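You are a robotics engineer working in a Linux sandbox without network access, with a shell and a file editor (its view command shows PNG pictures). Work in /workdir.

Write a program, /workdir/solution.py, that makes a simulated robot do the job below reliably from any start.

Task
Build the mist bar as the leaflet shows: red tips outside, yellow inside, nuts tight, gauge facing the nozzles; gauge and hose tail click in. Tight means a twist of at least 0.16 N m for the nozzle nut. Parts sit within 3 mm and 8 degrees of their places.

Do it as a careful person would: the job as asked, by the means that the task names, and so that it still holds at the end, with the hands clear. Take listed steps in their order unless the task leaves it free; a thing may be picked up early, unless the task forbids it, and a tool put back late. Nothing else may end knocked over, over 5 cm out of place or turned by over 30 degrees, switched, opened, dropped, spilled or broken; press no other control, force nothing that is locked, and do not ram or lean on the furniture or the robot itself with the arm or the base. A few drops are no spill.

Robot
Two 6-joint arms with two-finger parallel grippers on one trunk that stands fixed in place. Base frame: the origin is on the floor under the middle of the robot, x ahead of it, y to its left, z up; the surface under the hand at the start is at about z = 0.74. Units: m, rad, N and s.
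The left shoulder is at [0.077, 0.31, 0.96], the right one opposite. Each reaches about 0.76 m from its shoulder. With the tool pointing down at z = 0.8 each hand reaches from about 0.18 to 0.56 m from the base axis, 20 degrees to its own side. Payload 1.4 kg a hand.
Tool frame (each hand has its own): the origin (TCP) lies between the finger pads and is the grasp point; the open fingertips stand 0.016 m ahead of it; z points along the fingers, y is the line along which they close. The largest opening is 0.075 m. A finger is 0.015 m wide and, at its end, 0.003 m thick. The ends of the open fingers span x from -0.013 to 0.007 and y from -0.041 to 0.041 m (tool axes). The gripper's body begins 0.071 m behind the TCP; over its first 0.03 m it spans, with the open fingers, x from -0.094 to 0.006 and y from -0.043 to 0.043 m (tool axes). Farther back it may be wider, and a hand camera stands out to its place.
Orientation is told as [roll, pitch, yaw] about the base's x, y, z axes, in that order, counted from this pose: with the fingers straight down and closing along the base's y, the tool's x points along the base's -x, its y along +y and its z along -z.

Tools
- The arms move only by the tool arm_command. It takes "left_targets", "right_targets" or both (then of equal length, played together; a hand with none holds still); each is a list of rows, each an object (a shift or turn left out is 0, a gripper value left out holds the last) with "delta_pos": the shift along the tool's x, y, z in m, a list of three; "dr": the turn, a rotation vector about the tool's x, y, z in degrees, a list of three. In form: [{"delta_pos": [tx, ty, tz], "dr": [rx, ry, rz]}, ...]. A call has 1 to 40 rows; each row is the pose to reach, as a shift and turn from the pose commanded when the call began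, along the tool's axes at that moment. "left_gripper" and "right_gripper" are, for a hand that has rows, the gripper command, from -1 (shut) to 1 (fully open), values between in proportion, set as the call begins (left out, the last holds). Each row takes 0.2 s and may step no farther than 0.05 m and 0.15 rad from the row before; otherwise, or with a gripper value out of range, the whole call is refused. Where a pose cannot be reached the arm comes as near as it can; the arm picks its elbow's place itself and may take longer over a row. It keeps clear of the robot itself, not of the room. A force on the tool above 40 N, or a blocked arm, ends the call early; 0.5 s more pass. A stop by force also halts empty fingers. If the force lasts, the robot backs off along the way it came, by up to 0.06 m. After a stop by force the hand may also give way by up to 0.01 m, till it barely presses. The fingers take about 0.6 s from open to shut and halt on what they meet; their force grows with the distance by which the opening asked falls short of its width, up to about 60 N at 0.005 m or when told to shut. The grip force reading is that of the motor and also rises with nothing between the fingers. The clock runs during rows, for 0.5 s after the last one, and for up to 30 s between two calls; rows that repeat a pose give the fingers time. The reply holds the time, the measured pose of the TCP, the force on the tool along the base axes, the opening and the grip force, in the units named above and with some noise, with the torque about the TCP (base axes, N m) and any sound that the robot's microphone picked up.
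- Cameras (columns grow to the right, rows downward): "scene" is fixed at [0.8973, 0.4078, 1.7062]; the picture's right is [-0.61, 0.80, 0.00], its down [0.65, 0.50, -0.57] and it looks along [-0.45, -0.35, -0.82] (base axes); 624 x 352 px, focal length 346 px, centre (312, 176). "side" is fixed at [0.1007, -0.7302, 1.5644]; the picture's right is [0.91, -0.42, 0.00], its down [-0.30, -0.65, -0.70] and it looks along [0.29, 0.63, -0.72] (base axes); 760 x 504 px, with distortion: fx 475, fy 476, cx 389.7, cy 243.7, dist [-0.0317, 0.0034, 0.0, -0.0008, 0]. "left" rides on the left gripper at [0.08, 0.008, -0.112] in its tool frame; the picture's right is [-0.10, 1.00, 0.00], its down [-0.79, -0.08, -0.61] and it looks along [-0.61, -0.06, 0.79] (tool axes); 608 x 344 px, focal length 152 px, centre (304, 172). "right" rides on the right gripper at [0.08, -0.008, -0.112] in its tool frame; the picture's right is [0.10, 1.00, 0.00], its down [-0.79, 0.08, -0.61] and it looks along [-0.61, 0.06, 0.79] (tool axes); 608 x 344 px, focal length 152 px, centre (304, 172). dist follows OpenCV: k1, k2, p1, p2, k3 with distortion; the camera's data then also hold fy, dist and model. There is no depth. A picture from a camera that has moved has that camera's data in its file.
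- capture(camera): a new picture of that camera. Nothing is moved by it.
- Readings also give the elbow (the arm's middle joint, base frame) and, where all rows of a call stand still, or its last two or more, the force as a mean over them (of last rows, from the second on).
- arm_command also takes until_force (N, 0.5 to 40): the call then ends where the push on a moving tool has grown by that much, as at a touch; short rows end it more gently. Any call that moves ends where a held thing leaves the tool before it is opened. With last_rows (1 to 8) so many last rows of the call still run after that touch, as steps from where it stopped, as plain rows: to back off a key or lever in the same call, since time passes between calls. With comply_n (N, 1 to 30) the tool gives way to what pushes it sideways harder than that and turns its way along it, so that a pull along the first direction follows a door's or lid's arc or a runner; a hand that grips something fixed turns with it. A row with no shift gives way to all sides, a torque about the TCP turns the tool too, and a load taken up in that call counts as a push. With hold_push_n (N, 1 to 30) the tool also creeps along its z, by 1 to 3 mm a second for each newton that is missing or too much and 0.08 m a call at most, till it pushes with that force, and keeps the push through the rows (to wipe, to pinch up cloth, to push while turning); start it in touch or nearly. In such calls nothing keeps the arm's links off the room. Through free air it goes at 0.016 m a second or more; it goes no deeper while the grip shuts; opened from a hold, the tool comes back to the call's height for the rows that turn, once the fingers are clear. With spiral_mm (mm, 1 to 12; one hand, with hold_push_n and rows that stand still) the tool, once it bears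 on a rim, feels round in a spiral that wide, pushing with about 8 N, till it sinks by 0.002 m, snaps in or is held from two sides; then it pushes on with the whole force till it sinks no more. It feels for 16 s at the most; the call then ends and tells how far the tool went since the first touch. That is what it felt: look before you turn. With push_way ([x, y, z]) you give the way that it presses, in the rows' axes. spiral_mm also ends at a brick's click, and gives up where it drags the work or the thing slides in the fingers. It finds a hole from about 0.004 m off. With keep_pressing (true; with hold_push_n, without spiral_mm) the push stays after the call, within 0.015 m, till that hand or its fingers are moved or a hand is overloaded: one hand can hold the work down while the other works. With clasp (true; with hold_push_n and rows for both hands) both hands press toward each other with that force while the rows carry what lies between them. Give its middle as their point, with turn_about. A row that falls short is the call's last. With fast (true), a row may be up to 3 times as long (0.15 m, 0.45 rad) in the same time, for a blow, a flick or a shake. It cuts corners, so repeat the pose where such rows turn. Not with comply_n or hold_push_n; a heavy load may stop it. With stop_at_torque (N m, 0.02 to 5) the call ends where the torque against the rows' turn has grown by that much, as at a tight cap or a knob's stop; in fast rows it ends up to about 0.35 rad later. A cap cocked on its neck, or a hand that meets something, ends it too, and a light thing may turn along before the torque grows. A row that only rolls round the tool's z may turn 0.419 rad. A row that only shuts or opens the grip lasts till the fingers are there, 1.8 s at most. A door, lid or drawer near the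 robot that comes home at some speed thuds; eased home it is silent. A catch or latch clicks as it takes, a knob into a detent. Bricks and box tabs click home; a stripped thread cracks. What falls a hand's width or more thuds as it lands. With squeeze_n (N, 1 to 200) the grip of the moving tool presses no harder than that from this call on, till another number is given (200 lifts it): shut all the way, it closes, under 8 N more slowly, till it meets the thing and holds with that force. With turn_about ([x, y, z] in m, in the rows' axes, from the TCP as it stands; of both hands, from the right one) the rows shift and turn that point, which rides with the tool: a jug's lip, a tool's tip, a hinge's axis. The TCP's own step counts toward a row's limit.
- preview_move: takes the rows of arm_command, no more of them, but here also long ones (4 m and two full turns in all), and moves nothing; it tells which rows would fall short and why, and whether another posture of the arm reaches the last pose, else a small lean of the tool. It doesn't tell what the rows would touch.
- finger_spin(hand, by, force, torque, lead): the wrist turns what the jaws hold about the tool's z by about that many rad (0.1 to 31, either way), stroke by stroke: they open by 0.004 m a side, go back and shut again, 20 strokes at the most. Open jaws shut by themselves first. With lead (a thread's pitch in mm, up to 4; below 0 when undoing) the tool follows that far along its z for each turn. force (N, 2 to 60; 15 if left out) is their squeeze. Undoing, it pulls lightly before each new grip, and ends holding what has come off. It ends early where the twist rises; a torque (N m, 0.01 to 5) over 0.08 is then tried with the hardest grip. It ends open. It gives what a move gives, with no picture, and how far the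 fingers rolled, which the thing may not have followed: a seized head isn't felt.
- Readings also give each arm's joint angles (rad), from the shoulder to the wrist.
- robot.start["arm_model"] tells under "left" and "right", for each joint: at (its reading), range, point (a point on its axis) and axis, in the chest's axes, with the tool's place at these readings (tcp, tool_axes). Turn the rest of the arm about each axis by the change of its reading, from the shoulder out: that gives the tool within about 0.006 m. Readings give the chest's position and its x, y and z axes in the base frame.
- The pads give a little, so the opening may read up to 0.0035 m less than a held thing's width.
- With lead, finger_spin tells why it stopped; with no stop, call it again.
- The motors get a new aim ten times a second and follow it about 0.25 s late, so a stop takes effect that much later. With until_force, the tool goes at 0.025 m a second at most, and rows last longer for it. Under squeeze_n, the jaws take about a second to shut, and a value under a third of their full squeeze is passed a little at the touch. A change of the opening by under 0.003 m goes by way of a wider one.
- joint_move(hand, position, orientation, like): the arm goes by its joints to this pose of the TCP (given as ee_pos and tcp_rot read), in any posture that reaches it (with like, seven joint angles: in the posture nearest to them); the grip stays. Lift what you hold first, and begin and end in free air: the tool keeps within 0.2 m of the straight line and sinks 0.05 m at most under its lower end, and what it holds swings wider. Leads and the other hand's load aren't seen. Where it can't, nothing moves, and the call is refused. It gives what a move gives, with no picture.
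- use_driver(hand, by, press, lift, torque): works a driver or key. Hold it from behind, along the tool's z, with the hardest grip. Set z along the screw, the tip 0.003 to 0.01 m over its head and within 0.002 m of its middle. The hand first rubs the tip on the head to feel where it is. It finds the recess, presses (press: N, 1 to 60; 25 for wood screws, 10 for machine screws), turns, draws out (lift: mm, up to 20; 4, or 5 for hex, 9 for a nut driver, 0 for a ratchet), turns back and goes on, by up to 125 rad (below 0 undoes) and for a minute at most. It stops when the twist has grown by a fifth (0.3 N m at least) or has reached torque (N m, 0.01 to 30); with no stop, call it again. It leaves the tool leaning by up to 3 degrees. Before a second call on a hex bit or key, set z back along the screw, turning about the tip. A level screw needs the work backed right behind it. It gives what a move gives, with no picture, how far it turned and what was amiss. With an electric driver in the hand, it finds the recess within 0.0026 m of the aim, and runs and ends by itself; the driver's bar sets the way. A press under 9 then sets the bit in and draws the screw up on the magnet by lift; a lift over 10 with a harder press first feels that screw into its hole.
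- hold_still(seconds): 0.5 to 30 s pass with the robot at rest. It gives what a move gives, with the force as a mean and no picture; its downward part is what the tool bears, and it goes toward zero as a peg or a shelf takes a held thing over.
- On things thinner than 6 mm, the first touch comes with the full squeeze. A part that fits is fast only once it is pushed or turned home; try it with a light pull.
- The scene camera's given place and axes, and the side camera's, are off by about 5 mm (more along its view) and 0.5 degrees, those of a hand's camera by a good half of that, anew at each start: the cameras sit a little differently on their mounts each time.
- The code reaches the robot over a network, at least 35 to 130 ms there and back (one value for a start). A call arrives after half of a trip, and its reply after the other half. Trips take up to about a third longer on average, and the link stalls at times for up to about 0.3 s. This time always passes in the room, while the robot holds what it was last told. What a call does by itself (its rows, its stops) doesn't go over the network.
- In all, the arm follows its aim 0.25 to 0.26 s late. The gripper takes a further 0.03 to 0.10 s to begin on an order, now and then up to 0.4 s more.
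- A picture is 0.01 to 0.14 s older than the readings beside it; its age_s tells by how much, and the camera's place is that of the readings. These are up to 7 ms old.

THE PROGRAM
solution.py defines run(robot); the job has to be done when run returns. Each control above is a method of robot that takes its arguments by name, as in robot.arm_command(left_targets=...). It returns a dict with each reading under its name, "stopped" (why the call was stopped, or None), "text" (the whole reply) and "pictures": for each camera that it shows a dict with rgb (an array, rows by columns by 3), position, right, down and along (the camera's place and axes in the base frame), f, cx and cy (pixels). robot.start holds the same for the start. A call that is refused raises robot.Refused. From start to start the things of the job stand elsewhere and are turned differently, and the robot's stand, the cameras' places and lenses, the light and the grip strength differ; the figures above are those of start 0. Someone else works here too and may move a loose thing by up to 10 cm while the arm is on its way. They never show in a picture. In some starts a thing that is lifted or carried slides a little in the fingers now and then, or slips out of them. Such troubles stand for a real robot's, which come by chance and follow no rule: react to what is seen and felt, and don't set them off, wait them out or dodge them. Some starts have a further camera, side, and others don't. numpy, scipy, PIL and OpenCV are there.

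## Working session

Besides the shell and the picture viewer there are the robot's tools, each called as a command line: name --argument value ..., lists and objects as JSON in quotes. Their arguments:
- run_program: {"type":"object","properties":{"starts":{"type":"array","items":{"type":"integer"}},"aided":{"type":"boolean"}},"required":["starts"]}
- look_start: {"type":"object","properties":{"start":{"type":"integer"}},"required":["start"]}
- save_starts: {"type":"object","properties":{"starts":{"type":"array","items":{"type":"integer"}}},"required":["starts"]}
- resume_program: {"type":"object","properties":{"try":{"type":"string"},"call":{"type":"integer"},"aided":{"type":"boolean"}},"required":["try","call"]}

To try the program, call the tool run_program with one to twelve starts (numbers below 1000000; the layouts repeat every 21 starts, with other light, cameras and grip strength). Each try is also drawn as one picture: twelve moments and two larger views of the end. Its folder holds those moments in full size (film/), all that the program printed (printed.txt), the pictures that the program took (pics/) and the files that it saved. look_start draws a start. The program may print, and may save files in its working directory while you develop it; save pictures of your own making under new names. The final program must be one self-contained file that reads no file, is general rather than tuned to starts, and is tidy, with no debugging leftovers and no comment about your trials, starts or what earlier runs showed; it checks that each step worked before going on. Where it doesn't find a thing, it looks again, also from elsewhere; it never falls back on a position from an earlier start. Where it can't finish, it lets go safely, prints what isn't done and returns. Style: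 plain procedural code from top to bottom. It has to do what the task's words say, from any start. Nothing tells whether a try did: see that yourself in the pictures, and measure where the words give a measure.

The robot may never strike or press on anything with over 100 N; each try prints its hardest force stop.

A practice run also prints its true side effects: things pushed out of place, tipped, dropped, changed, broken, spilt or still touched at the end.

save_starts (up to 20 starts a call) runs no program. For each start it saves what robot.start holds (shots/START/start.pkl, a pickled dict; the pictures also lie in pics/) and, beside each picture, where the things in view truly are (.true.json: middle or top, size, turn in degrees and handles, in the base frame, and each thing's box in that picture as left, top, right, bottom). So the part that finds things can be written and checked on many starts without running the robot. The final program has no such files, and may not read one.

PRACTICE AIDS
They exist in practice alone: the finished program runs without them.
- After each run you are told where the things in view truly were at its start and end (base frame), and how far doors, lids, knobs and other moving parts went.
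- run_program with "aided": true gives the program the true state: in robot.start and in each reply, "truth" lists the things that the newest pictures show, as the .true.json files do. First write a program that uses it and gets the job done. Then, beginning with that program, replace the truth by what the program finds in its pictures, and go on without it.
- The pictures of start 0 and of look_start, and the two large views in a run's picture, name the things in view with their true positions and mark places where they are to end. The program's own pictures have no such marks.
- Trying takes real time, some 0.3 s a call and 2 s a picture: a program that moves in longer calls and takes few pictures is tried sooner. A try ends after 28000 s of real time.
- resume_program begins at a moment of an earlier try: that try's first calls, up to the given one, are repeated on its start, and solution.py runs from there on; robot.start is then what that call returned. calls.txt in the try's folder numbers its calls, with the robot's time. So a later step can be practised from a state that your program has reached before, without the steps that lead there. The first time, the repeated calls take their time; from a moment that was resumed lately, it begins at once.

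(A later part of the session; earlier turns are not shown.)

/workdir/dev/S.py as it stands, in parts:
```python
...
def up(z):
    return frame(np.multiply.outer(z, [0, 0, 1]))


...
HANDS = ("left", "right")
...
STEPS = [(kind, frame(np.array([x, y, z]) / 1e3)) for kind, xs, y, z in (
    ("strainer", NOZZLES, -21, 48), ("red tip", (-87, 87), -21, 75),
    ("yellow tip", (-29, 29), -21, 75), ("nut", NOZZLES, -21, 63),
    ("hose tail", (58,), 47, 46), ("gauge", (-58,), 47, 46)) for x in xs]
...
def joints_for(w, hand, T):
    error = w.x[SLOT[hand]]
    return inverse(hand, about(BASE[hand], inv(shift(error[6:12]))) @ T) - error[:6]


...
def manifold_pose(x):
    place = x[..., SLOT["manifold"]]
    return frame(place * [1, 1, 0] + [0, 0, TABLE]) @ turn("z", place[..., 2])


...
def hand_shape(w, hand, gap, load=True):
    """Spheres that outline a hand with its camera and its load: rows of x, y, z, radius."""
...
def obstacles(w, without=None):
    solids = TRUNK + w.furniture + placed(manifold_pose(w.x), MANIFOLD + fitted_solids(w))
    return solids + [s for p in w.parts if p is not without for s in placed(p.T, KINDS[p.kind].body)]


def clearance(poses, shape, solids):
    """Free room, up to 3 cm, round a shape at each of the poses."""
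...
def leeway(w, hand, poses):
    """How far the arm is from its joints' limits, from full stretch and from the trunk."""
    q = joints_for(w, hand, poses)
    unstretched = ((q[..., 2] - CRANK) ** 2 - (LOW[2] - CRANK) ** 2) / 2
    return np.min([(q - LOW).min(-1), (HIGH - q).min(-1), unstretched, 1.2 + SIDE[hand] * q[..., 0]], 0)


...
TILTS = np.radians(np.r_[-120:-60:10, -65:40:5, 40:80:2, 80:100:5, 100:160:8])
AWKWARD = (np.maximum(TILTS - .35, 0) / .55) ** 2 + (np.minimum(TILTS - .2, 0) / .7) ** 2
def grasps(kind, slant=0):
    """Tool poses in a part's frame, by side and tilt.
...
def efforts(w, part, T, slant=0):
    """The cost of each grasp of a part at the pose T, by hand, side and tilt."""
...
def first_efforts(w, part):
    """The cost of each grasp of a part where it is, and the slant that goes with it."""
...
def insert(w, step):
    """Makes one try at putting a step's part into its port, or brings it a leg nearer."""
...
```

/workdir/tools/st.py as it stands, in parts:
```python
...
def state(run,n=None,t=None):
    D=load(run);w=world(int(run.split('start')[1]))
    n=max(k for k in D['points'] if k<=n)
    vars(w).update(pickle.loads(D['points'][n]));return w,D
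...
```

```bash
cd /workdir && cat src/a_base.py src/b_shapes.py
```

```text
"""Builds the mist bar: strainers, red and yellow tips, nuts, hose tail, gauge.

The manifold serves as the calibration target for both arms and all cameras.
Every loose part is found by its colour, measured from close by, carried (by way
of a free spot on the table if it must be turned or handed over) and felt into
its port.  Poses are 4 x 4 matrices; units are m, rad and N, shapes are in mm.
"""
import functools
import itertools
from types import SimpleNamespace as Record

import cv2
import numpy as np
from scipy.spatial.transform import Rotation


# ---------------------------------------------------------------- geometry

def norm(v):
    return np.linalg.norm(v, axis=-1)


def frame(p=(0, 0, 0), R=np.eye(3)):
    p = np.asarray(p, float)
    T = np.zeros(np.broadcast_shapes(p.shape[:-1], R.shape[:-2]) + (4, 4))
    T[..., :3, :3], T[..., :3, 3], T[..., 3, 3] = R, p, 1
    return T


def up(z):
    return frame(np.multiply.outer(z, [0, 0, 1]))


def turn(axis, angle):
    i, j = {"x": (1, 2), "y": (2, 0), "z": (0, 1)}[axis]
    T = np.zeros(np.shape(angle) + (4, 4)) + np.eye(4)
    T[..., i, i] = T[..., j, j] = np.cos(angle)
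    T[..., j, i] = np.sin(angle)
    T[..., i, j] = -T[..., j, i]
    return T


def inv(T):
    R = np.swapaxes(T[..., :3, :3], -1, -2)
    return frame(-(R @ T[..., :3, 3:])[..., 0], R)


def apply(T, points):
    return np.asarray(points) @ T[:3, :3].T + T[:3, 3]


def apply_all(poses, points):
    return points @ np.swapaxes(poses[..., :3, :3], -1, -2) + poses[..., None, :3, 3]


def shift(d):
    """Pose from a translation and a rotation vector."""
    return frame(d[..., :3], Rotation.from_rotvec(d[..., 3:]).as_matrix())


def unshift(T):
    return np.concatenate([T[..., :3, 3], Rotation.from_matrix(T[..., :3, :3]).as_rotvec()], -1)


def about(point, T):
    """The turn T, carried out about a point."""
    return frame(point) @ T @ frame(-np.asarray(point))


def lean(T):
    return np.arccos(np.clip(T[2, 2], -1, 1))


def yaw_of(T):
    return np.arctan2(T[1, 0], T[0, 0])


def spread(*sigmas):
    return np.diag(np.hstack(sigmas) ** 2)


def doubt_at(T, *sigmas):
    """Covariance of a body's pose, given along and about the axes of a frame T within it."""
    A = np.kron(np.eye(2), T[:3, :3])
    A[:3, 3:] = np.cross(T[:3, 3], T[:3, :3].T).T
    return A @ spread(*sigmas) @ A.T


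# ---------------------------------------------------------------- the arms

HANDS = ("left", "right")
BASE = {"left": np.array([.06, .3, .96]), "right": np.array([.06, -.3, .96])}
UPPER, FORE, CRANK = .264, np.hypot(.245, .06), np.arctan2(.06, .245)
FLANGE = turn("y", np.pi / 2) @ frame([.044, 0, .1664])
LOW = np.array([-2.583, -1.535, CRANK + .2, -1.535, -1.535, -2.059])
HIGH = np.array([2.583, 2.059, 3.054, 1.535, 1.535, 2.059])
STIFFNESS = np.array([80, 80, 80, 10, 10, 10.])
FRICTION = np.array([4, 14, 13, 12, 8, 6]) / 1e3    # how far a joint's reading trails its command
PLAY = np.array([5, 0, 0, 0, 0, 0]) / 1e3           # how far a link may lie below its reading
DOWN = np.diag([-1., 1, -1, 1])
PINCH = .011                                        # grasp point, ahead of the TCP


def forward(hand, q):
    return (frame(BASE[hand]) @ turn("z", q[..., 0]) @ frame([.02, 0, 0]) @ turn("y", q[..., 1])
            @ up(UPPER) @ turn("y", q[..., 2] - np.pi / 2) @ frame([.245, 0, .06])
            @ turn("y", q[..., 3]) @ frame([.074, 0, 0]) @ turn("z", -q[..., 4])
            @ turn("x", q[..., 5]) @ FLANGE)


def inverse(hand, T):
    """Joint angles for tool poses; beyond reach the elbow comes out under its limit."""
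    wrist = T @ inv(FLANGE)
    p = wrist[..., :3, 3] - BASE[hand]
    swing = np.arctan2(p[..., 1], p[..., 0])
    M = turn("z", -swing) @ wrist
    pitch = np.arctan2(-M[..., 2, 0], M[..., 0, 0])
    r = norm(p[..., :2]) - .02 - .074 * np.cos(pitch)
    z = p[..., 2] + .074 * np.sin(pitch)
    c = (r * r + z * z - UPPER ** 2 - FORE ** 2) / (2 * UPPER * FORE)
    bend = np.arccos(np.clip(c, -1, 1))
    shoulder = np.arctan2(r, z) - np.arctan2(FORE * np.sin(bend), UPPER + FORE * np.cos(bend))
    return np.stack([swing, shoulder, bend + CRANK, pitch - shoulder - bend - CRANK + np.pi / 2,
                     -np.arcsin(np.clip(M[..., 1, 0], -1, 1)),
                     np.arctan2(-M[..., 1, 2], M[..., 1, 1])], -1)


def limited(q):
    """Joint angles kept in range; an elbow that must bend more leaves the hand's direction alone."""
    extra = np.maximum(LOW[2] - q[..., 2:3], 0)
    return np.clip(q + extra * [0, -.489, 1, -.511, 0, 0], LOW, HIGH)


def jacobian(hand, q):
    """Motion of the tool, in its own axes, for each joint."""
    return unshift(inv(forward(hand, q)) @ forward(hand, q + 1e-6 * np.eye(6))).T * 1e6


def pinch(point, heading, tilt):
    """Tool pose with its grasp point at point, leaning by tilt toward heading."""
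    return frame(point) @ turn("z", heading) @ turn("y", -tilt) @ DOWN @ up(-PINCH)


def bearing(hand, point):
    return np.arctan2(point[1] - BASE[hand][1], point[0] - BASE[hand][0])


def finger(side, gap):
    """Corners of a finger in the tool frame."""
    return np.array([(x, side * (gap / 2 + y), z)
                     for back, thick, z in ((-.004, .003, .016), (-.094, .03, -.071))
                     for x in (back, .007) for y in (0, thick)])


# ---------------------------------------------------------------- shapes

def rod(radius, z0, z1, colour=None, x=0, y=0, bores=(0, 0)):
    return Record(T=frame(np.array([x, y, (z0 + z1) / 2]) / 1e3), round=True, colour=colour,
                  half=np.array([radius, radius, (z1 - z0) / 2]) / 1e3, bores=bores)


def block(x, y, half_x, half_y, z0, z1, colour=None):
    return Record(T=frame(np.array([x, y, (z0 + z1) / 2]) / 1e3), round=False, colour=colour,
                  half=np.array([half_x, half_y, (z1 - z0) / 2]) / 1e3, bores=None)


def placed(T, solids):
    return [Record(**{**vars(s), "T": T @ s.T}) for s in solids]


def corners(solids):
    square = np.array(list(itertools.product((-1, 1), repeat=3)))
    ring = np.array([(np.cos(a), np.sin(a), z) for a in np.arange(12) * np.pi / 6 for z in (-1, 1)])
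    return np.vstack([apply(s.T, (ring if s.round else square) * s.half) for s in solids])


def distance(solid, points):
    """Signed distance of points from a solid."""
    p = np.abs(apply(inv(solid.T), points))
    if solid.round:
        d = np.stack([np.hypot(p[..., 0], p[..., 1]), p[..., 2]], -1) - solid.half[1:]
    else:
        d = p - solid.half
    return norm(np.maximum(d, 0)) + np.minimum(d.max(-1), 0)


def entry(solids, eye, rays):
    """Where rays from eye enter each solid, in units of their length; inf where they miss."""
    T, h = np.array([s.T for s in solids]), np.array([s.half for s in solids])[..., None] - 2e-4
    R = np.swapaxes(T[:, :3, :3], 1, 2)
    o, d = R @ (eye - T[:, :3, 3])[..., None], R @ rays.T + 1e-12
    a, b = (-h - o) / d, (h - o) / d
    near, far = np.minimum(a, b).max(1), np.maximum(a, b).min(1)
    A, B, C = ((u * v)[:, :2].sum(1) for u, v in ((d, d), (d, o), (o, o)))
    radius = np.array([[s.half[0] - 2e-4 if s.round else 9] for s in solids])
    root = np.sqrt(np.maximum(B * B - A * (C - radius ** 2), 0))
    near, far = np.maximum(near, (-B - root) / A), np.minimum(far, (root - B) / A)
    return np.where(far > np.maximum(near, 0), near, np.inf)


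TABLE = .74
NOZZLES = (-87, -29, 29, 87)
MANIFOLD = ([block(0, -21, 119, 17, 12, 44), block(0, 47, 80.6, 16, 12, 44),
             block(0, 13.5, 11.7, 17.5, 16, 39),
             block(-98, 0, 16, 67, 0, 10), block(98, 0, 16, 67, 0, 10),
             rod(10.5, 44, 60, "yellow", -58, 47, (4.7, 0)),
             rod(12, 44, 55.7, None, 58, 47), rod(13, 55.7, 60, "blue", 58, 47, (6.6, 0))]
            + [rod(11.5, 44, 58.4, "yellow", x, -21) for x in NOZZLES]
            + [rod(9.5, 58.4, 70, None, x, -21, (6, 0)) for x in NOZZLES])
LEAFLET = placed(turn("x", np.radians(60)), [block(0, 150, 210, 150, 0, 3)])
BOARD = [block(0, 0, 128, 133, 0, 8)]
HOLDERS = ([rod(11.5, 8, 18, None, 0, 30, (6.5, 0))],
           [rod(9.5, 8, 21, None, 0, 85, (5, 0))]
           + [rod(11, 8, 18, None, x, -85, (6, 0)) for x in (-90, -30, 30, 90)]
           + [rod(9.5, 8, 12, None, x, -7, (4.5, 0)) for x in (-90, -30, 30, 90)])


def spray_tip(colour):
    return Record(body=[rod(4.1, .6, 4, colour), rod(8.5, 4, 6.5, colour), rod(5.25, 6.5, 17.9, colour)],
                  colour=colour, mark=.009, hold=.0173, width=.011, lying=103,
                  rims=[.004], berth=.006, rest=0, play=.001, weight=0)


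# A part's origin is its foot.  mark: height of its coloured bulk; hold: height of the grasp;
# width: the opening at which it is held; lying: its lean in degrees when it lies; play: how far
# off it still enters its port; weight: in N.  Heights above its seat: rims, where a miss stops it;
# rest, where it sits before it is screwed down.
KINDS = {
    "strainer": Record(body=[rod(5.5, 1, 22), rod(8.25, 22, 30.8, "green", bores=(4.8, 0))],
                       colour="green", mark=.0265, hold=.0265, width=.0165, lying=83,
                       rims=[.022], berth=.006, rest=0, play=.0012, weight=0),
    "red tip": spray_tip("red"),
    "yellow tip": spray_tip("yellow"),
    "nut": Record(body=[rod(14, 0, 22, "black", bores=(6.3, 10))],
                  colour="black", mark=.011, hold=.014, width=.028, lying=90,
                  rims=[.011, .019], berth=.014, rest=.005, play=.0015, weight=.05),
    "hose tail": Record(body=[rod(6.8, .7, 14), rod(12, 14, 30.7, "blue"), rod(5.4, 30.7, 56)],
                        colour="blue", mark=.023, hold=.026, width=.0225, lying=90,
                        rims=[.014], berth=.006, rest=0, play=.0012, weight=.2),
    "gauge": Record(body=[rod(4.5, 0, 14, "yellow"), block(0, 0, 7.8, 7.8, 14, 29.5, "yellow")]
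                    + placed(up(.054) @ turn("x", np.pi / 2), [rod(25, -9.5, 9.5), rod(23, -11, 11)]),
                    colour="yellow", mark=.018, hold=.057, width=.0216, lying=90,
                    rims=[.014], berth=.006, rest=0, play=.001, weight=.7),
}
CLICK_IN = ("hose tail", "gauge")
ON_RIM = 68                                         # the lean of a gauge that lies on its rim

# The leaflet's steps in their order: a kind of part and its seat on the manifold.
STEPS = [(kind, frame(np.array([x, y, z]) / 1e3)) for kind, xs, y, z in (
    ("strainer", NOZZLES, -21, 48), ("red tip", (-87, 87), -21, 75),
    ("yellow tip", (-29, 29), -21, 75), ("nut", NOZZLES, -21, 63),
    ("hose tail", (58,), 47, 46), ("gauge", (-58,), 47, 46)) for x in xs]
```

```bash
cd /workdir && cat src/e_move.py; cat src/z_debug.py; cat tools/build.py; cat tools/g
```

```text
# ---------------------------------------------------------------- moving

TRUNK = [block(0, 0, 163, 420, 780, 905), rod(70, 0, 1500)] + [
    rod(50, 905, 1000, None, 60, y) for y in (-300, 300)]
RUN_UP = np.array([.014, 0, 0, 0, .015, .015])
SIDE = {"left": 1, "right": -1}


def hand_shape(w, hand, gap, load=True):
    """Spheres that outline a hand with its camera and its load: rows of x, y, z, radius."""
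    spheres = []
    for side, s in itertools.product((-1, 1), (0, .07, .16, .28, .43, .6, .8, 1)):
        tip, root = finger(side, gap).reshape(2, 2, 2, 3)
        back, front = tip + s * (root - tip)
        spheres += [(*p, .004 * s) for p in np.linspace(back, front, int(3 + 4 * s)).reshape(-1, 3)]
    spheres += [(x, y, -.085, .017) for x in (-.08, -.056, -.032, -.008) for y in (-.03, 0, .03)]
    spheres += [(-.044, 0, z, .038) for z in (-.11, -.14, -.17)]
    spheres += [(x, 0, -.112, .012) for x in (0, .02, .04, .06)]
    spheres += [(.088, .008 * SIDE[hand], -.122, .018)]
    part = w.arm[hand].part
    if load and part:
        spheres += [(*p, 0) for p in corners(placed(part.grasp, KINDS[part.kind].body))]
    return np.array(spheres)


def obstacles(w, without=None):
    solids = TRUNK + w.furniture + placed(manifold_pose(w.x), MANIFOLD + fitted_solids(w))
    return solids + [s for p in w.parts if p is not without for s in placed(p.T, KINDS[p.kind].body)]


def clearance(poses, shape, solids):
    """Free room, up to 3 cm, round a shape at each of the poses."""
    points = apply_all(poses, shape[:, :3]).reshape(-1, 3)
    order = np.argsort(points[:, 1])
    ys, room = points[order, 1], points[:, 2] - TABLE
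    for solid in solids:
        middle, reach = solid.T[:3, 3], np.abs(solid.T[:3, :3]) @ solid.half + .06
        near = order[slice(*np.searchsorted(ys, [middle[1] - reach[1], middle[1] + reach[1]]))]
        near = near[(np.abs(points[near] - middle) < reach).all(1)]
        if len(near):
            room[near] = np.minimum(room[near], distance(solid, points[near]))
    return np.minimum((room.reshape(*poses.shape[:-2], len(shape)) - shape[:, 3]).min(-1), .03)


def leeway(w, hand, poses):
    """How far the arm is from its joints' limits, from full stretch and from the trunk."""
    q = joints_for(w, hand, poses)
    unstretched = ((q[..., 2] - CRANK) ** 2 - (LOW[2] - CRANK) ** 2) / 2
    return np.min([(q - LOW).min(-1), (HIGH - q).min(-1), unstretched, 1.2 + SIDE[hand] * q[..., 0]], 0)


def explain(hand, told, q):
    """The joint angles near the coarse reading q that give the finer reading of the pose."""
    scale = np.repeat([1e4, 2.5e3], 3)
    J = jacobian(hand, q) * scale[:, None]
    error = unshift(inv(forward(hand, q)) @ told) * scale
    return q + np.linalg.solve(J.T @ J + np.eye(6) / .0015 ** 2, J.T @ error)


def read(w, reply):
    w.reply = reply
    w.heard += str(reply.get("heard") or "")
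    for hand, arm in w.arm.items():
        q = np.array(reply[hand + "_joint angles"])[[0, 1, 3, 4, 5, 6]] - [0, 0, 0, 0, np.pi / 2, 0]
        q[[0, 4, 5]] *= -SIDE[hand]
        turned = Rotation.from_euler("xyz", reply[hand + "_tcp_rot"]).as_matrix()
        arm.told = frame(reply[hand + "_ee_pos"], turned) @ DOWN
        arm.reading, arm.gap = explain(hand, arm.told, q), reply[hand + "_finger_gap"]
        arm.q = np.clip(arm.q, arm.reading - PLAY, arm.reading)


def command(w, hand, aims, opening=None, **options):
    """Sends joint aims as rows; False if the arm was stopped or fell short."""
    arm, rows = w.arm[hand], []
    for a, b in zip([arm.aim] + list(aims), aims):
        for n in itertools.count(1):
            q = limited(np.linspace(a, b, n + 1))
            T = forward(hand, q)
            steps = unshift(inv(T[:-1]) @ T[1:])
            if norm(steps[:, :3]).max() < .04 and norm(steps[:, 3:]).max() < .135:
                break
        rows += list(q[1:])
    if opening is not None:
        options[hand + "_gripper"] = float(opening / .0375 - 1)
    for k in range(0, len(rows), 40):
        q = np.array(rows[k:k + 40])
        options[hand + "_targets"] = [
            {"delta_pos": d[:3].tolist(), "dr": np.degrees(d[3:]).tolist()}
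            for d in unshift(inv(forward(hand, arm.aim)) @ forward(hand, q))]
        try:
            reply = w.robot.arm_command(**options)
        except w.robot.Refused:
            log("   REFUSED", sys.exc_info()[1])  #D
            return False
        for aim in q:
            arm.aim, arm.q = aim, np.clip(arm.q, aim - arm.trail[1], aim - arm.trail[0])
        read(w, reply)
        note_call(w, hand, options)  #D
        if w.reply["stopped"] or any("out of reach" in key for key in w.reply):
            arm.aim, arm.adrift, arm.load = arm.q, True, 0
            return False
    return True


def anchor(w, hand):
    """Makes the commanded pose known again, as it is not after a stop."""
    arm = w.arm[hand]
    for _ in range(3):
        aim = arm.q
        T = forward(hand, aim) @ DOWN
        try:
            read(w, w.robot.joint_move(
                hand=hand, position=T[:3, 3].tolist(), like=list(w.reply[hand + "_joint angles"]),
                orientation=Rotation.from_matrix(T[:3, :3]).as_euler("xyz").tolist()))
            arm.aim, arm.adrift = aim, bool(w.reply["stopped"])
            break
        except w.robot.Refused:
            log("   REFUSED", sys.exc_info()[1])  #D
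            above = raised(w, hand, aim, .04)
            command(w, hand, [above, above * [.85, 1, 1, 1, 1, 1]])
    log("   anchor", hand, arm.adrift, ((arm.q - aim) * 1e3).round(1))  #D


def pressing(hand, q, point, force):
    """How far the soft joints must be aimed past q to press down with a point of the tool."""
    down = -force * forward(hand, q)[2, :3]
    return jacobian(hand, q).T @ np.r_[down, np.cross(point, down)] / STIFFNESS


def leads(w, hand, q):
    """How far each joint must be aimed past q to get there, going down and going up."""
    arm = w.arm[hand]
    weight = KINDS[arm.part.kind].weight if arm.part else 0
    return arm.trail - pressing(hand, q, [0, 0, PINCH], weight)


def paced(start, path):
    """The path, with rows added near its ends where the arm would otherwise jerk."""
    q = np.array([start, *path])
    gone = np.cumsum([0, *np.abs(np.diff(q[:, :3], axis=0)).max(1)])
    speeding, slowing = 11.5 * np.sqrt(np.minimum([gone, gone[-1] - gone], gone[-1] / 2))
    return [row for a, b, count in zip(q, q[1:], np.diff(speeding - slowing))
            for row in np.linspace(a, b, max(round(count), 1) + 1)[1:]]


def follow(w, hand, path, opening=None, exact=False, load=0):
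    """Leads the joints along a path, each aimed ahead by as much as it is known to trail."""
    arm = w.arm[hand]
    lead, last, way, aims = arm.aim - arm.q - arm.load, arm.q, np.full(6, -1), [arm.aim]
    for q in paced(arm.q, path):
        moves = np.abs(q - last) > 7e-4
        way = np.where(moves, q > last, way)
        lead = np.where(moves, leads(w, hand, q)[way, range(6)], lead)
        last = np.where(moves, q, last)
        aims.append(q + lead + load)
    if exact:
        aims[-1:] = aims[-1] + np.outer([.55, .28, .1, 0], aims[-2] - aims[-1])
    arm.load = load
    arrived = command(w, hand, aims[1:], opening)
    note_follow(w, hand, path, lead, way, exact)  #D
    if arrived and exact and not np.any(load):
        j = np.flatnonzero(way >= 0)
        arm.trail[way[j], j] += .3 * np.clip(path[-1] - arm.q, -.008, .008)[j]
        arm.trail = np.clip(arm.trail, -.03, .03)
    return arrived


def inch(w, hand, step, extra=0):
    """Moves some joints by a small step, while the others rest in the middle of their friction."""
    arm = w.arm[hand]
    low, high = leads(w, hand, arm.q)
    lead, arm.load = (low + high) / 2 + np.sign(step) * ((high - low) / 2 + extra), 0
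    return command(w, hand, [arm.q + lead + share * step for share in (.6, 1)])


def nudge(w, hand, point, goal):
    """Brings a point of the tool to a goal close by, by three joints; returns the miss."""
    joints, step, extra = [1, 3, 4], np.zeros(6), np.full(6, -.002)
    for attempt in range(9):
        T, J = tool(w, hand), jacobian(hand, w.arm[hand].q)[:, joints]
        J, miss = T[:3, :3] @ (J[:3] + np.cross(J[3:].T, point).T), goal - apply(T, point)
        need = np.linalg.solve(J, miss)
        far = np.abs(need) * norm(J.T) > np.array([.0007, .0005, .0004]) * (1 + attempt / 8)
        if not far.any() or attempt == 8 or w.arm[hand].adrift:
            break
        extra[joints] += .5 * np.clip(need * np.sign(step[joints]), -.006, .003)
        step[joints] = far * need
        inch(w, hand, step, extra)
    log("     nudge", attempt, (miss * 1e3).round(1), (extra[joints] * 1e3).round(1))  #D
    return norm(miss)


def within_limits(w, hand, poses):
    return list(limited(joints_for(w, hand, poses)))


def vertical(w, hand, T, z0, z1, step):
    """Joint path from z0 to z1 above the pose T."""
    heights = np.linspace(z0, z1, int(np.ceil(abs(z1 - z0) / step + 1e-6)) + 1)[1:]
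    return within_limits(w, hand, up(heights) @ T)


def run_up(w, hand, T):
    """A short joint path into T that always takes up the joints' play from the same side."""
    shares = np.array([1, 1, .7, .4, 0])
    return list(within_limits(w, hand, up(.007 * shares) @ T) + np.outer(shares, RUN_UP))


def rise(w, hand, height, opening=None, step=.01):
    return follow(w, hand, vertical(w, hand, tool(w, hand), 0, height, step), opening)


def grip(w, hand, opening, rows=3, **options):
    """Works the fingers while the arm keeps its aim; returns their opening."""
    command(w, hand, [w.arm[hand].aim] * rows, opening, **options)
    return w.arm[hand].gap


def ease(w, hand, opening=None, **options):
    """Takes the strain off the arm where it stands."""
    arm = w.arm[hand]
    arm.load = 0
    command(w, hand, [arm.q + arm.trail.mean(0)] * 3, opening, **options)


def raised(w, hand, q, height):
    """Joint angles that lift the tool from where q has it, drawn in if it must be."""
    T = tool_pose(w.x, hand, q)
    back = np.outer([0, .01, .03, .06, .1], [-np.cos(q[0]), -np.sin(q[0]), 0])
    options = joints_for(w, hand, frame(back) @ up(height) @ T)
    return limited(options[np.argmax(options[:, 2] >= min(q[2], LOW[2]) - 1e-6)])


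def glide(hand, stops):
    """Joint rows through the stops, gathering speed and slowing down gently between them."""
    rows = []
    for a, b in zip(stops, stops[1:]):
        T = forward(hand, np.linspace(a, b, 9))
        steps = unshift(inv(T[:-1]) @ T[1:])
        length = 8 * max(norm(steps[:, :3]).max(), .3 * norm(steps[:, 3:]).max())
        count = int(max(42 * length + 1, 18 * np.sqrt(length)))
        rows += list(a + np.outer(np.sin(np.linspace(0, np.pi / 2, count + 1)[1:]) ** 2, b - a))
    return rows


def travel(w, hand, T, opening=None):
    """Takes a hand up, across at the lowest level that has ample room, and down to the pose T."""
    arm = w.arm[hand]
    if w.busy not in (None, hand):
        park(w, w.busy)
    w.busy = hand
    if arm.adrift:
        anchor(w, hand)
    ending, solids = run_up(w, hand, T), obstacles(w)
    shape, ways = hand_shape(w, hand, max(arm.gap, opening or 0)), []
    ends = np.array([arm.q, ending[0]])
    poses = tool_pose(w.x, hand, ends)
    need = min(.024, .5 * norm(np.diff(apply_all(poses, shape[:, :3]), axis=0)[..., :2]).max())
    for level in poses[:, 2, 3].min() + np.array([0, .02, .04, .06, .08, .1, .125, .15, .2]):
        a, b = (raised(w, hand, q, max(0, level - z)) for q, z in zip(ends, poses[:, 2, 3]))
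        tucked = np.r_[(a[0] + b[0]) / 2, 0, 1.7, .9, 0, 0]
        for way in ([a, b], [a, tucked, b])[:1 + (len(ways) > 5)]:
            across, lifting, lowering = (
                clearance(tool_pose(w.x, hand, np.vstack(
                    [np.linspace(p, q, int(np.abs(p - q).max() / .025) + 2) for p, q in zip(leg, leg[1:])])),
                    shape, solids) for leg in (way, [ends[0], a], [ends[1], b]))
            lack = min(across.min() - need, 0) + sum(
                2 * min(leg.min() - min(leg[0] - .002, .016), 0) for leg in (lifting, lowering))
            ways.append((lack, way))
        lack, way = max(ways, key=lambda entry: entry[0])
        if lack == 0:
            break
    if lack < -.008: log("   TIGHT way", hand, round(lack, 4), round(need, 4))  #D
    return follow(w, hand, glide(hand, [arm.q, *way, ending[0]]) + ending[1:], opening, exact=True)


def watch_pose(hand, swing, radius, height, tilt):
    swing *= SIDE[hand]
    return pinch([*BASE[hand][:2] + radius * np.array([np.cos(swing), np.sin(swing)]),
                  TABLE + height], swing, tilt)


def park(w, hand):
    travel(w, hand, watch_pose(hand, .7, .26, .21, .1))
    w.busy = None


def capture(w, camera):
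    """Takes a picture once the arm is at rest, and masks the hand and its load in it."""
    for _ in range(5):
        reply = w.robot.capture(camera=camera)
        w.heard += str(reply.get("heard") or "")
        view = develop(camera, reply["pictures"][camera])
        view.bare = view.free
        if camera not in HANDS:
            note_view(w, view)  #D
            return view
        arm = w.arm[camera]
        q = explain(camera, view.told @ inv(arm.mount), arm.reading)
        if norm((forward(camera, q) - arm.told)[:3, 3]) < .003:
            break
        log("   MOVING", ((q - arm.q) * 1e3).round(1))  #D
        read(w, w.robot.hold_still(seconds=.5))
    arm.q = view.q = np.clip(arm.q, q - PLAY, q)
    view.mount = arm.mount
    from_tool = inv(camera_pose(w.x, view)) @ tool(w, camera)
    palm = corners([block(-44, 0, 52, 55, -100, -69), rod(33, -140, -100, None, -44)])
    for points in (finger(-1, arm.gap), finger(1, arm.gap), palm):
        blot(view, view.bare, apply(from_tool, points))
    view.free = cv2.erode(view.bare, np.ones((7, 7)))
    for solid in placed(arm.part.grasp, KINDS[arm.part.kind].body) if arm.part else []:
        blot(view, view.free, apply(from_tool, corners([solid])))
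    note_view(w, view)  #D
    return view


def look(w, camera, search=False):
    """Takes a picture, and refines the calibration if the manifold shows in it."""
    view = capture(w, camera)
    calibrate(w, view, search)
    return view




# ======================================================== debugging only
import pickle, time, traceback, sys, os, resource
np.set_printoptions(precision=4, suppress=True, linewidth=200)
DBG = Record(views=[], calls=[], follows=[], truth=[], clock=0., t0=time.time(), out=None, quiet=False, verbose=False, name='', tl=[], n=0, points={}, cap=4600, begun=0, progress=0, step=-1)
TRUE_NAMES = {'nozzle strainer': 'strainer', 'red spray tip': 'red tip', 'yellow spray tip': 'yellow tip', 'nozzle nut': 'nut', 'hose tail': 'hose tail', 'pressure gauge': 'gauge'}
HALF = {'strainer': .0155, 'red tip': .009, 'yellow tip': .009, 'nut': .011, 'hose tail': .028, 'gauge': .0395}

def log(*a):
    if DBG.quiet: return
    print('%4.0f' % DBG.clock, *a, file=DBG.out or sys.stdout, flush=True)

class Spy:
    def __init__(s, robot):
        s.robot = robot; s.start = robot.start; s.Refused = robot.Refused
        if s.start.get('clock', 1) > 0:
            s.start = dict(robot.hold_still(seconds=.5)); s.start['pictures'] = {h: robot.capture(camera=h)['pictures'][h] for h in HANDS}
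        DBG.truth = robot.start.get('truth') or []; DBG.out = open('out.txt', 'w'); DBG.t0 = time.time(); DBG.begun = DBG.progress = robot.start.get('clock', 0)
    def __getattr__(s, name):
        def call(**k):
            DBG.n += 1
            if DBG.clock - DBG.begun > DBG.cap or DBG.clock - DBG.progress > 900: raise TimeoutError
            r = getattr(s.robot, name)(**k)
            DBG.truth = r.get('truth') or DBG.truth; DBG.clock = r.get('clock', DBG.clock)
            return r
        return call

def note_call(w, hand, options):
    r = w.reply
    ex = {k: v for k, v in r.items() if not k.startswith(('left_', 'right_', 'chest', 'text', 'truth', 'pictures', 'clock', 'stop')) and 'allow a turn' not in k}
    if ex or r['stopped']: log('   !', hand, r['stopped'], ex, r[hand + '_ft_force'])
    DBG.calls.append(dict(hand=hand, aim=w.arm[hand].aim, q=w.arm[hand].q, clock=r['clock'], F=r[hand + '_ft_force'], M=r[hand + '_torque'], gap=w.arm[hand].gap))

def note_follow(w, hand, path, lead, way, learn):
    DBG.follows.append(dict(hand=hand, path=np.array(path), lead=lead, way=way, learn=learn, q=w.arm[hand].q, clock=DBG.clock))

def note_view(w, view):
    view.index = len(DBG.views)
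    d = {k: v for k, v in vars(view).items() if k not in ('rgb', 'tones', 'maps', 'free', 'bare')}
    os.makedirs('views', exist_ok=True); cv2.imwrite('views/%d.png' % view.index, view.rgb); del view.rgb
    d.update(file=os.path.abspath('views/%d.png' % view.index), free=np.packbits(view.free > .5), bare=np.packbits(view.bare > .5), truth=DBG.truth, clock=DBG.clock, x=w.x.copy(), P=w.P.astype(np.float32), name=sys._getframe(3).f_code.co_name if sys._getframe(2).f_code.co_name == 'look' else 'survey', fitted=dict(w.fitted), parts=[(p.kind, p.T) for p in w.parts], furniture=w.furniture)
    if view.camera in HANDS:
        a = w.arm[view.camera]; d.update(aim=a.aim, gap=a.gap, held=(a.part.kind, a.part.grasp) if a.part else None)
    DBG.views.append(d)

def checkpoint(w):
    if 2 * len(w.fitted) - len(w.loose) > DBG.step: DBG.step, DBG.progress = 2 * len(w.fitted) - len(w.loose), max(DBG.clock, DBG.begun)
    d = {k: v for k, v in vars(w).items() if k not in ('robot', 'reply')}
    d['parts'] = [Record(**{k: v for k, v in vars(p).items() if k != 'views'}) for p in w.parts]
    DBG.points[DBG.n] = pickle.dumps(d)

def restore(w):
    import os
    if w.robot.start.get('clock', 1) > 0:
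        run, n = open('/workdir/dev/resume.txt').read().split()
        vars(w).update(pickle.loads(pickle.load(open('/workdir/runs/%s/dbg.pkl' % run, 'rb'))['points'][int(n)]))
        for arm in w.arm.values(): arm.adrift = True
    DBG.w = w

def dump():
    pickle.dump(dict(views=DBG.views, calls=DBG.calls, follows=DBG.follows, points=DBG.points), open('dbg.pkl', 'wb'))
    print('sim %.0f s, real %.0f s, cpu %.0f s, %d views, %d MB' % (DBG.clock, time.time() - DBG.t0, time.process_time(), len(DBG.views), resource.getrusage(0).ru_maxrss / 1024))

def true_near(w, kind, point):
    m = [t for t in DBG.truth if 'manif' in t['name']]
    if m: DBG.man = m[0]
    m = getattr(DBG, 'man', None)
    T = [t for t in DBG.truth if TRUE_NAMES.get(t['name']) == kind]
    if not m or not T: return None
    off = np.r_[w.x[48:50] - m['centre'][:2], 0]
    t = min(T, key=lambda t: norm(t['centre'] + off - point))
    return dict(t, c=t['centre'] + off, rel=apply(inv(manifold_pose(w.x)), t['centre'] + off), m=m)

def versus(w, part, T=None):
    c = apply(part.T if T is None else T, [0, 0, HALF[part.kind]]); t = true_near(w, part.kind, c)
    return 'err %s tilt %s yaw %s' % (((c - t['c']) * 1e3).round(1), t['tilt'], t['yaw']) if t else ''

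def seated(w, kind, seat):
    c = apply(seat, [0, 0, HALF[kind]]); t = true_near(w, kind, apply(manifold_pose(w.x), c))
    return 'TRUE %s tilt %s yaw %s man %s %s' % (((t['rel'] - c) * 1e3).round(1), t['tilt'], t['yaw'], t['m']['centre'][:2], t['m']['yaw']) if t else ''

def note_parts(w):
    log('parts', len(w.parts), ' '.join('%s%.1f@%.3f,%.3f/%d' % (p.kind[0], p.merit, *mark(p)[:2], np.degrees(lean(p.T))) for p in w.parts))

def run(robot, job=run):
    try: job(robot)
    except TimeoutError: print('TIMEOUT')
    except Exception: traceback.print_exc(file=sys.stdout)
    print('fitted', len(DBG.w.fitted), 'loose', len(DBG.w.loose)); dump()
import glob,sys,re
def source(debug=True):
    s=''.join(open(f).read() for f in sorted(glob.glob('/workdir/src/[a-y]_*.py')))
    if not debug: s=''.join(l for l in s.splitlines(True) if not l.rstrip().endswith('#D'))
    return s.rstrip()+'\n'
if __name__=='__main__':
    mode=sys.argv[1] if len(sys.argv)>1 else 'lib'
    dbg=open('/workdir/src/z_debug.py').read()
    open('/workdir/dev/S.py','w').write(source()+dbg)
    if mode=='final': open('/workdir/solution.py','w').write(source(False))
    elif mode!='lib': open('/workdir/solution.py','w').write(source()+dbg+(open(mode).read() if mode!='debug' else ''))
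#!/bin/bash
# g RUN t0 t1 pattern exclude
awk -v a=$2 -v b=$3 '$1>=a && $1<=b' /workdir/runs/$1/out.txt | grep -E "${4:-.}" | grep -v -E "${5:-zzzz}" | grep -v -E "${CAL:- cal }" | sed 's/  */ /g; s/\[ /[/g; s/ \]/]/g; s/ man \[.*//' | cut -c1-${W:-130}
```

```bash
cd /workdir && ls; ls runs 2>/dev/null | tail -12; tools/g 031_start113 2440 2620 "." | head -70
```

```text
dev
pics
runs
shots
solution.py
src
start0
tools
v
030_start79
030_start92
031_start113
031_start44
031_start46
031_start47
031_start51
031_start52
031_start53
031_start56
031_start75
031_start79
2440 push 2 [0.4 -0.3 -5.8] 
2441 push 3.5 [-0.3 -0.1 -6.] 
2441 held 0.51 0.47 0.85 [0.2 -0. 0.1 -2.6] [2.4 -0.2 0.8 442.3] 0.0225 err [-0.1 -0.7 0.4] tilt 0 yaw -115.0
2441 foot 0 [-0.2 -0.3 1.7] in 1.00 TRUE [-0.6 -0.5 1.] tilt 0 yaw -115.0
2443 ! left None {'heard': 'snap'} [-1.1, 0.3, 3.0]
2443 push 3 [0.1 -0.1 -1.2] snap
2453 seated? 0.58 0.89 [0.7 -0.1 0.5 -3.7 -16.4 0.1] TRUE [0.1 0.2 -0.] tilt 0 yaw -115.0
2453 STEP 13 gauge put_in call 1194
2453 route gauge left tilt 62 cost 0.2 5.6 slant 0.0 side 2 
2469 locate gauge 1.37 0.65 0.72 1 err [-3.3 -0.1 0.4] tilt 0 yaw 90.0
2469 dial 303 0.67 [0.007 0.264 0.472]
2469 dial 304 0.64 [0.004 0.218 0.461]
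2469 route gauge left tilt 62 cost 0.3 5.6 slant 0.0 side 2 
2474 refine gauge 0.59 0.81 [1.2 0.8 0.2]
2474 refine gauge 0.61 0.81 [0.4 -0.2 -0.3]
2474 take 0 [0.2 0.2 -39.3] err [-2.1 0.4 0.4] tilt 0 yaw 90.0
2478 refine gauge 0.59 0.80 [0.6 -0.2 0.3]
2478 take 1 [1. -0.3 1.5] err [-1.5 0.2 0.7] tilt 0 yaw 90.0
2480 nudge 2 [0. -0.2 0.7] [-0.9 -2. -2.5]
2480 refine gauge 0.63 0.80 [0. 0.1 0.3]
2480 take 2 [0.3 -0.1 1.1] err [-1.5 0.3 0.9] tilt 0 yaw 90.0
2485 gap 0.0219 0.0216 [0.1 -0.4 56.2]
2488 held 0.49 0.49 0.81 [-0.4 0.3 -0.1 -2.4] [-0.4 0.3 -0.6 -35.8] 0.0214 err [-0.6 -0.2 0.5] tilt 0 yaw 89.0
2488 bring cost inf
2488 bring cost 0.3
2492 held 0.47 0.48 0.81 [-0.3 0.4 0. -2.4] [-0.2 0.4 -0.3 -37.6] 0.0214 err [-1.7 -1.3 0.8] tilt 0 yaw 91.0
2492 bring cost 0.3
2497 lower -3.0 0.2
2502 set down err [-4.1 2.3 0.5] tilt 0 yaw 91.0
2502 STEP 13 gauge put_in call 1218
2502 route gauge left tilt 62 cost 0.3 5.6 slant 0.0 side 2 
2513 locate gauge 1.34 0.62 0.72 1 err [-2.4 0.4 0.7] tilt 0 yaw 91.0
2513 dial 310 0.61 [0.009 0.313 0.53]
2513 dial 311 0.71 [0.007 0.273 0.491]
2513 route gauge left tilt 62 cost 0.3 5.7 slant 0.0 side 2 
2520 refine gauge 0.63 0.80 [0.6 0.2 0.]
2520 refine gauge 0.60 0.81 [0. -0.2 -0.]
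2520 take 0 [-0.9 0.2 -39.8] err [-2.3 0.3 0.7] tilt 0 yaw 91.0
2524 refine gauge 0.59 0.79 [0.4 -0.2 -0.1]
2524 take 1 [0.2 -0.7 0.5] err [-1.9 0.1 0.6] tilt 0 yaw 91.0
2528 gap 0.0219 0.0216 [0.5 -0.5 55.9]
2532 held 0.47 0.46 0.81 [-0.4 0.4 -0.1 -1.9] [-0.3 0.4 -0.3 -19.7] 0.0216 err [-0.2 -0.9 0.5] tilt 0 yaw 88.0
2532 bring cost inf
2532 bring cost 0.3
2536 held 0.47 0.47 0.81 [-0.4 0.5 -0.1 -1.4] [-0.4 0.5 -0.2 -12.4] 0.0216 err [-2.2 -1.5 0.8] tilt 0 yaw 91.0
2536 bring cost 0.3
2540 lower -3.0 0.3
2545 set down err [-5.1 2.3 0.5] tilt 0 yaw 90.0
2545 STEP 13 gauge put_in call 1238
2545 route gauge left tilt 62 cost 0.3 5.6 slant 0.0 side 2 
2556 locate gauge 1.34 0.63 0.71 1 err [-2.2 0.1 0.8] tilt 0 yaw 90.0
2556 dial 316 0.61 [0.009 0.306 0.506]
2556 dial 317 0.72 [0.007 0.283 0.509]
2556 route gauge left tilt 62 cost 0.3 5.7 slant 0.0 side 2 
2563 refine gauge 0.68 0.80 [0.5 0.3 -0.1]
2563 refine gauge 0.61 0.81 [-0.2 -0.5 -0.1]
2563 take 0 [0.4 -1.5 -37.9] err [-2.4 -0.2 0.6] tilt 0 yaw 90.0
2567 refine gauge 0.54 0.79 [1.2 -0.3 -0.1]
2567 take 1 [0.7 -0.7 0.5] err [-1.1 -0.5 0.5] tilt 0 yaw 90.0
2571 nudge 4 [0.1 -0.4 0.4] [-1.8 2.5 -2.]
2571 refine gauge 0.54 0.79 [0.2 0.1 0.]
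2571 take 2 [0.2 -0.2 0.7] err [-1. -0.4 0.5] tilt 0 yaw 90.0
2576 gap 0.0219 0.0216 [-0.1 -0.3 57.1]
2580 held 0.47 0.47 0.81 [-0.5 0.2 -0. -1.2] [-0.6 0.2 -0.1 -10.8] 0.0214 err [0.2 0.1 1.4] tilt 0 yaw 89.0
2580 bring cost inf
2580 bring cost 0.3
2583 held 0.49 0.50 0.81 [-0.6 0.3 -0. -0.6] [-0.5 0.3 -0.2 -15.9] 0.0214 err [-2.1 -1.1 0.1] tilt 0 yaw 90.0
2583 bring cost 0.3
2588 lower -3.0 0.4
2593 set down err [-4.1 2.3 0.5] tilt 0 yaw 91.0
```

```bash
cd /workdir && cat tools/st.py; cat tools/sub.py; python tools/build.py; cat > /tmp/t.py <<'E'
import sys; sys.path.insert(0,'/workdir/tools')
from st import *
w,D=state('031_start113',1218)
part=[p for p in w.parts if p.kind=='gauge'][0]
seat=manifold_pose(w.x)@STEPS[13][1]
print(seat, part.T)
c=efforts(w,part,seat)+AWKWARD
for i,h in enumerate(HANDS):
  for s in range(4):
    ok=np.isfinite(c[i,s])
    if ok.any(): print(h,s,[(int(round(np.degrees(t))),round(v,1)) for t,v in zip(TILTS[ok],c[i,s][ok])])
f=first_efforts(w,part)[0]
for i,h in enumerate(HANDS):
  for s in range(4):
    ok=np.isfinite(f[i,s])
    if ok.any(): print('first',h,s,[(int(round(np.degrees(t))),round(v,1)) for t,v in zip(TILTS[ok],f[i,s][ok])])
g=grasps('gauge')[2]
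P=seat@g
for t,p in zip(TILTS,P):
    if 50<np.degrees(t)<70:
        sh=hand_shape(w,'left',.05,False)
        print(round(np.degrees(t)), joints_for(w,'left',p), leeway(w,'left',p), leeway(w,'left',up(.035)@p), clearance(p[None],sh,obstacles(w,part)))
E
python /tmp/t.py
```

```text
# st.py RUN N : parts at a checkpoint against the truth
from lib import *
def state(run,n=None,t=None):
    D=load(run);w=world(int(run.split('start')[1]))
    n=max(k for k in D['points'] if k<=n)
    vars(w).update(pickle.loads(D['points'][n]));return w,D
if __name__=='__main__':
    w,D=state(sys.argv[1],int(sys.argv[2]))
    print(w.x[48:])
    for p in w.parts: print(p.kind,mark(p).round(3),round(np.degrees(lean(p.T))),round(p.merit,2))
import glob,re
def sub(a,b,n=1):
    F=[f for f in glob.glob('/workdir/src/*.py') if a in open(f).read()]
    if not(len(F)==1 and open(F[0]).read().count(a)==n): print('SUB FAILED',F,a[:100]);return
    s=open(F[0]).read();open(F[0],'w').write(s.replace(a,b))
def _pat(name): return re.compile(r'^def %s\(.*?(?=\n\n\n\S|\n*\Z)'%name,re.S|re.M)
def redef(text,after=None):
    """replace top-level functions by name; new ones go after the one before"""
    for body in re.split(r'\n(?=def )','\n'+text.strip('\n'))[1:]:
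        name=re.match(r'def (\w+)',body)[1];body=body.rstrip('\n')
        for n in (name,after):
            F=[f for f in sorted(glob.glob('/workdir/src/*.py')) if _pat(n).search(open(f).read())]
            if F:
                s=open(F[0]).read();open(F[0],'w').write(_pat(n).sub(lambda m:body if n==name else m[0]+'\n\n\n'+body,s,1));break
        else: print('REDEF FAILED',name)
        after=name
def drop(name):
    for f in glob.glob('/workdir/src/*.py'):
        s=open(f).read();m=_pat(name).search(s)
        if m: open(f,'w').write(s[:m.start()]+s[m.end():].lstrip('\n'))
[[-0.7377  0.6751  0.      0.5677]
 [-0.6751 -0.7377  0.      0.0512]
 [ 0.      0.      1.      0.786 ]
 [ 0.      0.      0.      1.    ]] [[ 0.    -1.     0.     0.276]
 [ 1.     0.     0.    -0.042]
 [ 0.     0.     1.     0.748]
 [ 0.     0.     0.     1.   ]]
left 1 [(30, np.float64(0.9)), (35, np.float64(0.5)), (40, np.float64(0.5)), (42, np.float64(0.6)), (44, np.float64(0.7)), (46, np.float64(0.7)), (48, np.float64(0.8)), (50, np.float64(1.0)), (52, np.float64(1.1)), (54, np.float64(1.2)), (56, np.float64(1.4)), (58, np.float64(1.5)), (60, np.float64(1.7)), (62, np.float64(1.8)), (64, np.float64(2.0)), (66, np.float64(2.2)), (68, np.float64(2.4)), (70, np.float64(2.6)), (72, np.float64(2.8)), (74, np.float64(3.1)), (76, np.float64(3.3)), (78, np.float64(3.6)), (80, np.float64(4.0)), (85, np.float64(5.4))]
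left 2 [(62, np.float64(5.4)), (64, np.float64(5.7)), (66, np.float64(5.8)), (68, np.float64(7.0))]
right 2 [(35, np.float64(1.3)), (40, np.float64(0.7)), (42, np.float64(0.7)), (44, np.float64(0.7)), (46, np.float64(0.8)), (48, np.float64(0.9)), (50, np.float64(1.0)), (52, np.float64(1.1)), (54, np.float64(1.3)), (56, np.float64(1.6)), (58, np.float64(2.0)), (60, np.float64(2.5)), (62, np.float64(3.1)), (64, np.float64(3.5)), (66, np.float64(3.7)), (68, np.float64(5.0))]
first left 1 [(-5, np.float64(2.9))]
first left 2 [(-10, np.float64(1.1)), (-5, np.float64(1.0)), (0, np.float64(0.9)), (5, np.float64(0.8)), (10, np.float64(0.7)), (15, np.float64(0.7)), (20, np.float64(0.6)), (25, np.float64(0.5)), (30, np.float64(0.5)), (35, np.float64(0.4)), (40, np.float64(0.4)), (42, np.float64(0.4)), (44, np.float64(0.3)), (46, np.float64(0.3)), (48, np.float64(0.3)), (50, np.float64(0.3)), (52, np.float64(0.3)), (54, np.float64(0.3)), (56, np.float64(0.3)), (58, np.float64(0.3)), (60, np.float64(0.3)), (62, np.float64(0.3)), (64, np.float64(0.3)), (66, np.float64(0.3)), (68, np.float64(0.4)), (70, np.float64(0.7)), (72, np.float64(1.5))]
first left 3 [(-20, np.float64(1.2)), (-15, np.float64(0.7)), (-10, np.float64(0.4)), (-5, np.float64(0.5)), (0, np.float64(0.5)), (5, np.float64(1.0))]
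first right 0 [(-35, np.float64(2.3)), (-30, np.float64(1.7)), (-25, np.float64(1.6)), (-20, np.float64(1.5)), (-15, np.float64(1.4)), (-10, np.float64(1.4)), (-5, np.float64(1.3)), (0, np.float64(1.2)), (5, np.float64(1.2)), (10, np.float64(1.1)), (15, np.float64(1.1)), (20, np.float64(1.0)), (25, np.float64(1.0)), (30, np.float64(1.0)), (35, np.float64(1.0)), (40, np.float64(1.0)), (42, np.float64(1.0)), (44, np.float64(1.0)), (46, np.float64(1.0)), (48, np.float64(1.0)), (50, np.float64(1.0)), (52, np.float64(1.0)), (54, np.float64(1.1)), (56, np.float64(1.1)), (58, np.float64(1.1)), (60, np.float64(1.2)), (62, np.float64(1.3)), (64, np.float64(1.5)), (66, np.float64(2.0)), (68, np.float64(3.1))]
first right 3 [(-30, np.float64(3.3)), (-25, np.float64(1.3)), (-20, np.float64(1.0)), (-15, np.float64(0.9)), (-10, np.float64(0.9)), (-5, np.float64(0.9)), (0, np.float64(1.0)), (5, np.float64(1.4))]
52 [-0.6716  1.276   0.4371  1.2293 -0.9275 -1.2911] -0.0030767738383207788 -0.2083273663930273 [0.02]
54 [-0.6808  1.254   0.4971  1.1877 -0.963  -1.294 ] 0.013005564912663518 -0.2083273663930273 [0.0161]
56 [-0.6897  1.2386  0.5443  1.1522 -0.9984 -1.2963] 0.02625413576342664 -0.2083273663930273 [0.0125]
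58 [-0.6984  1.2273  0.584   1.1201 -1.0339 -1.2981] 0.039119256139737824 -0.07920690536072306 [0.0092]
60 [-0.7069  1.2189  0.6186  1.09   -1.0693 -1.2993] 0.051620347300407904 0.001626728917728526 [0.0064]
62 [-0.715   1.2127  0.6496  1.061  -1.1047 -1.2997] 0.06380066848401691 0.015953146726422333 [0.0044]
64 [-0.7229  1.2082  0.6777  1.0326 -1.1402 -1.2992] 0.07572777469259429 0.030220282890123927 [0.0035]
66 [-0.7305  1.205   0.7038  1.0041 -1.1755 -1.2976] 0.08749903917395829 0.04449180489851089 [0.0034]
68 [-0.7377  1.203   0.7285  0.975  -1.2108 -1.2947] 0.09925179193346659 0.05889215061936717 [0.0006]
```

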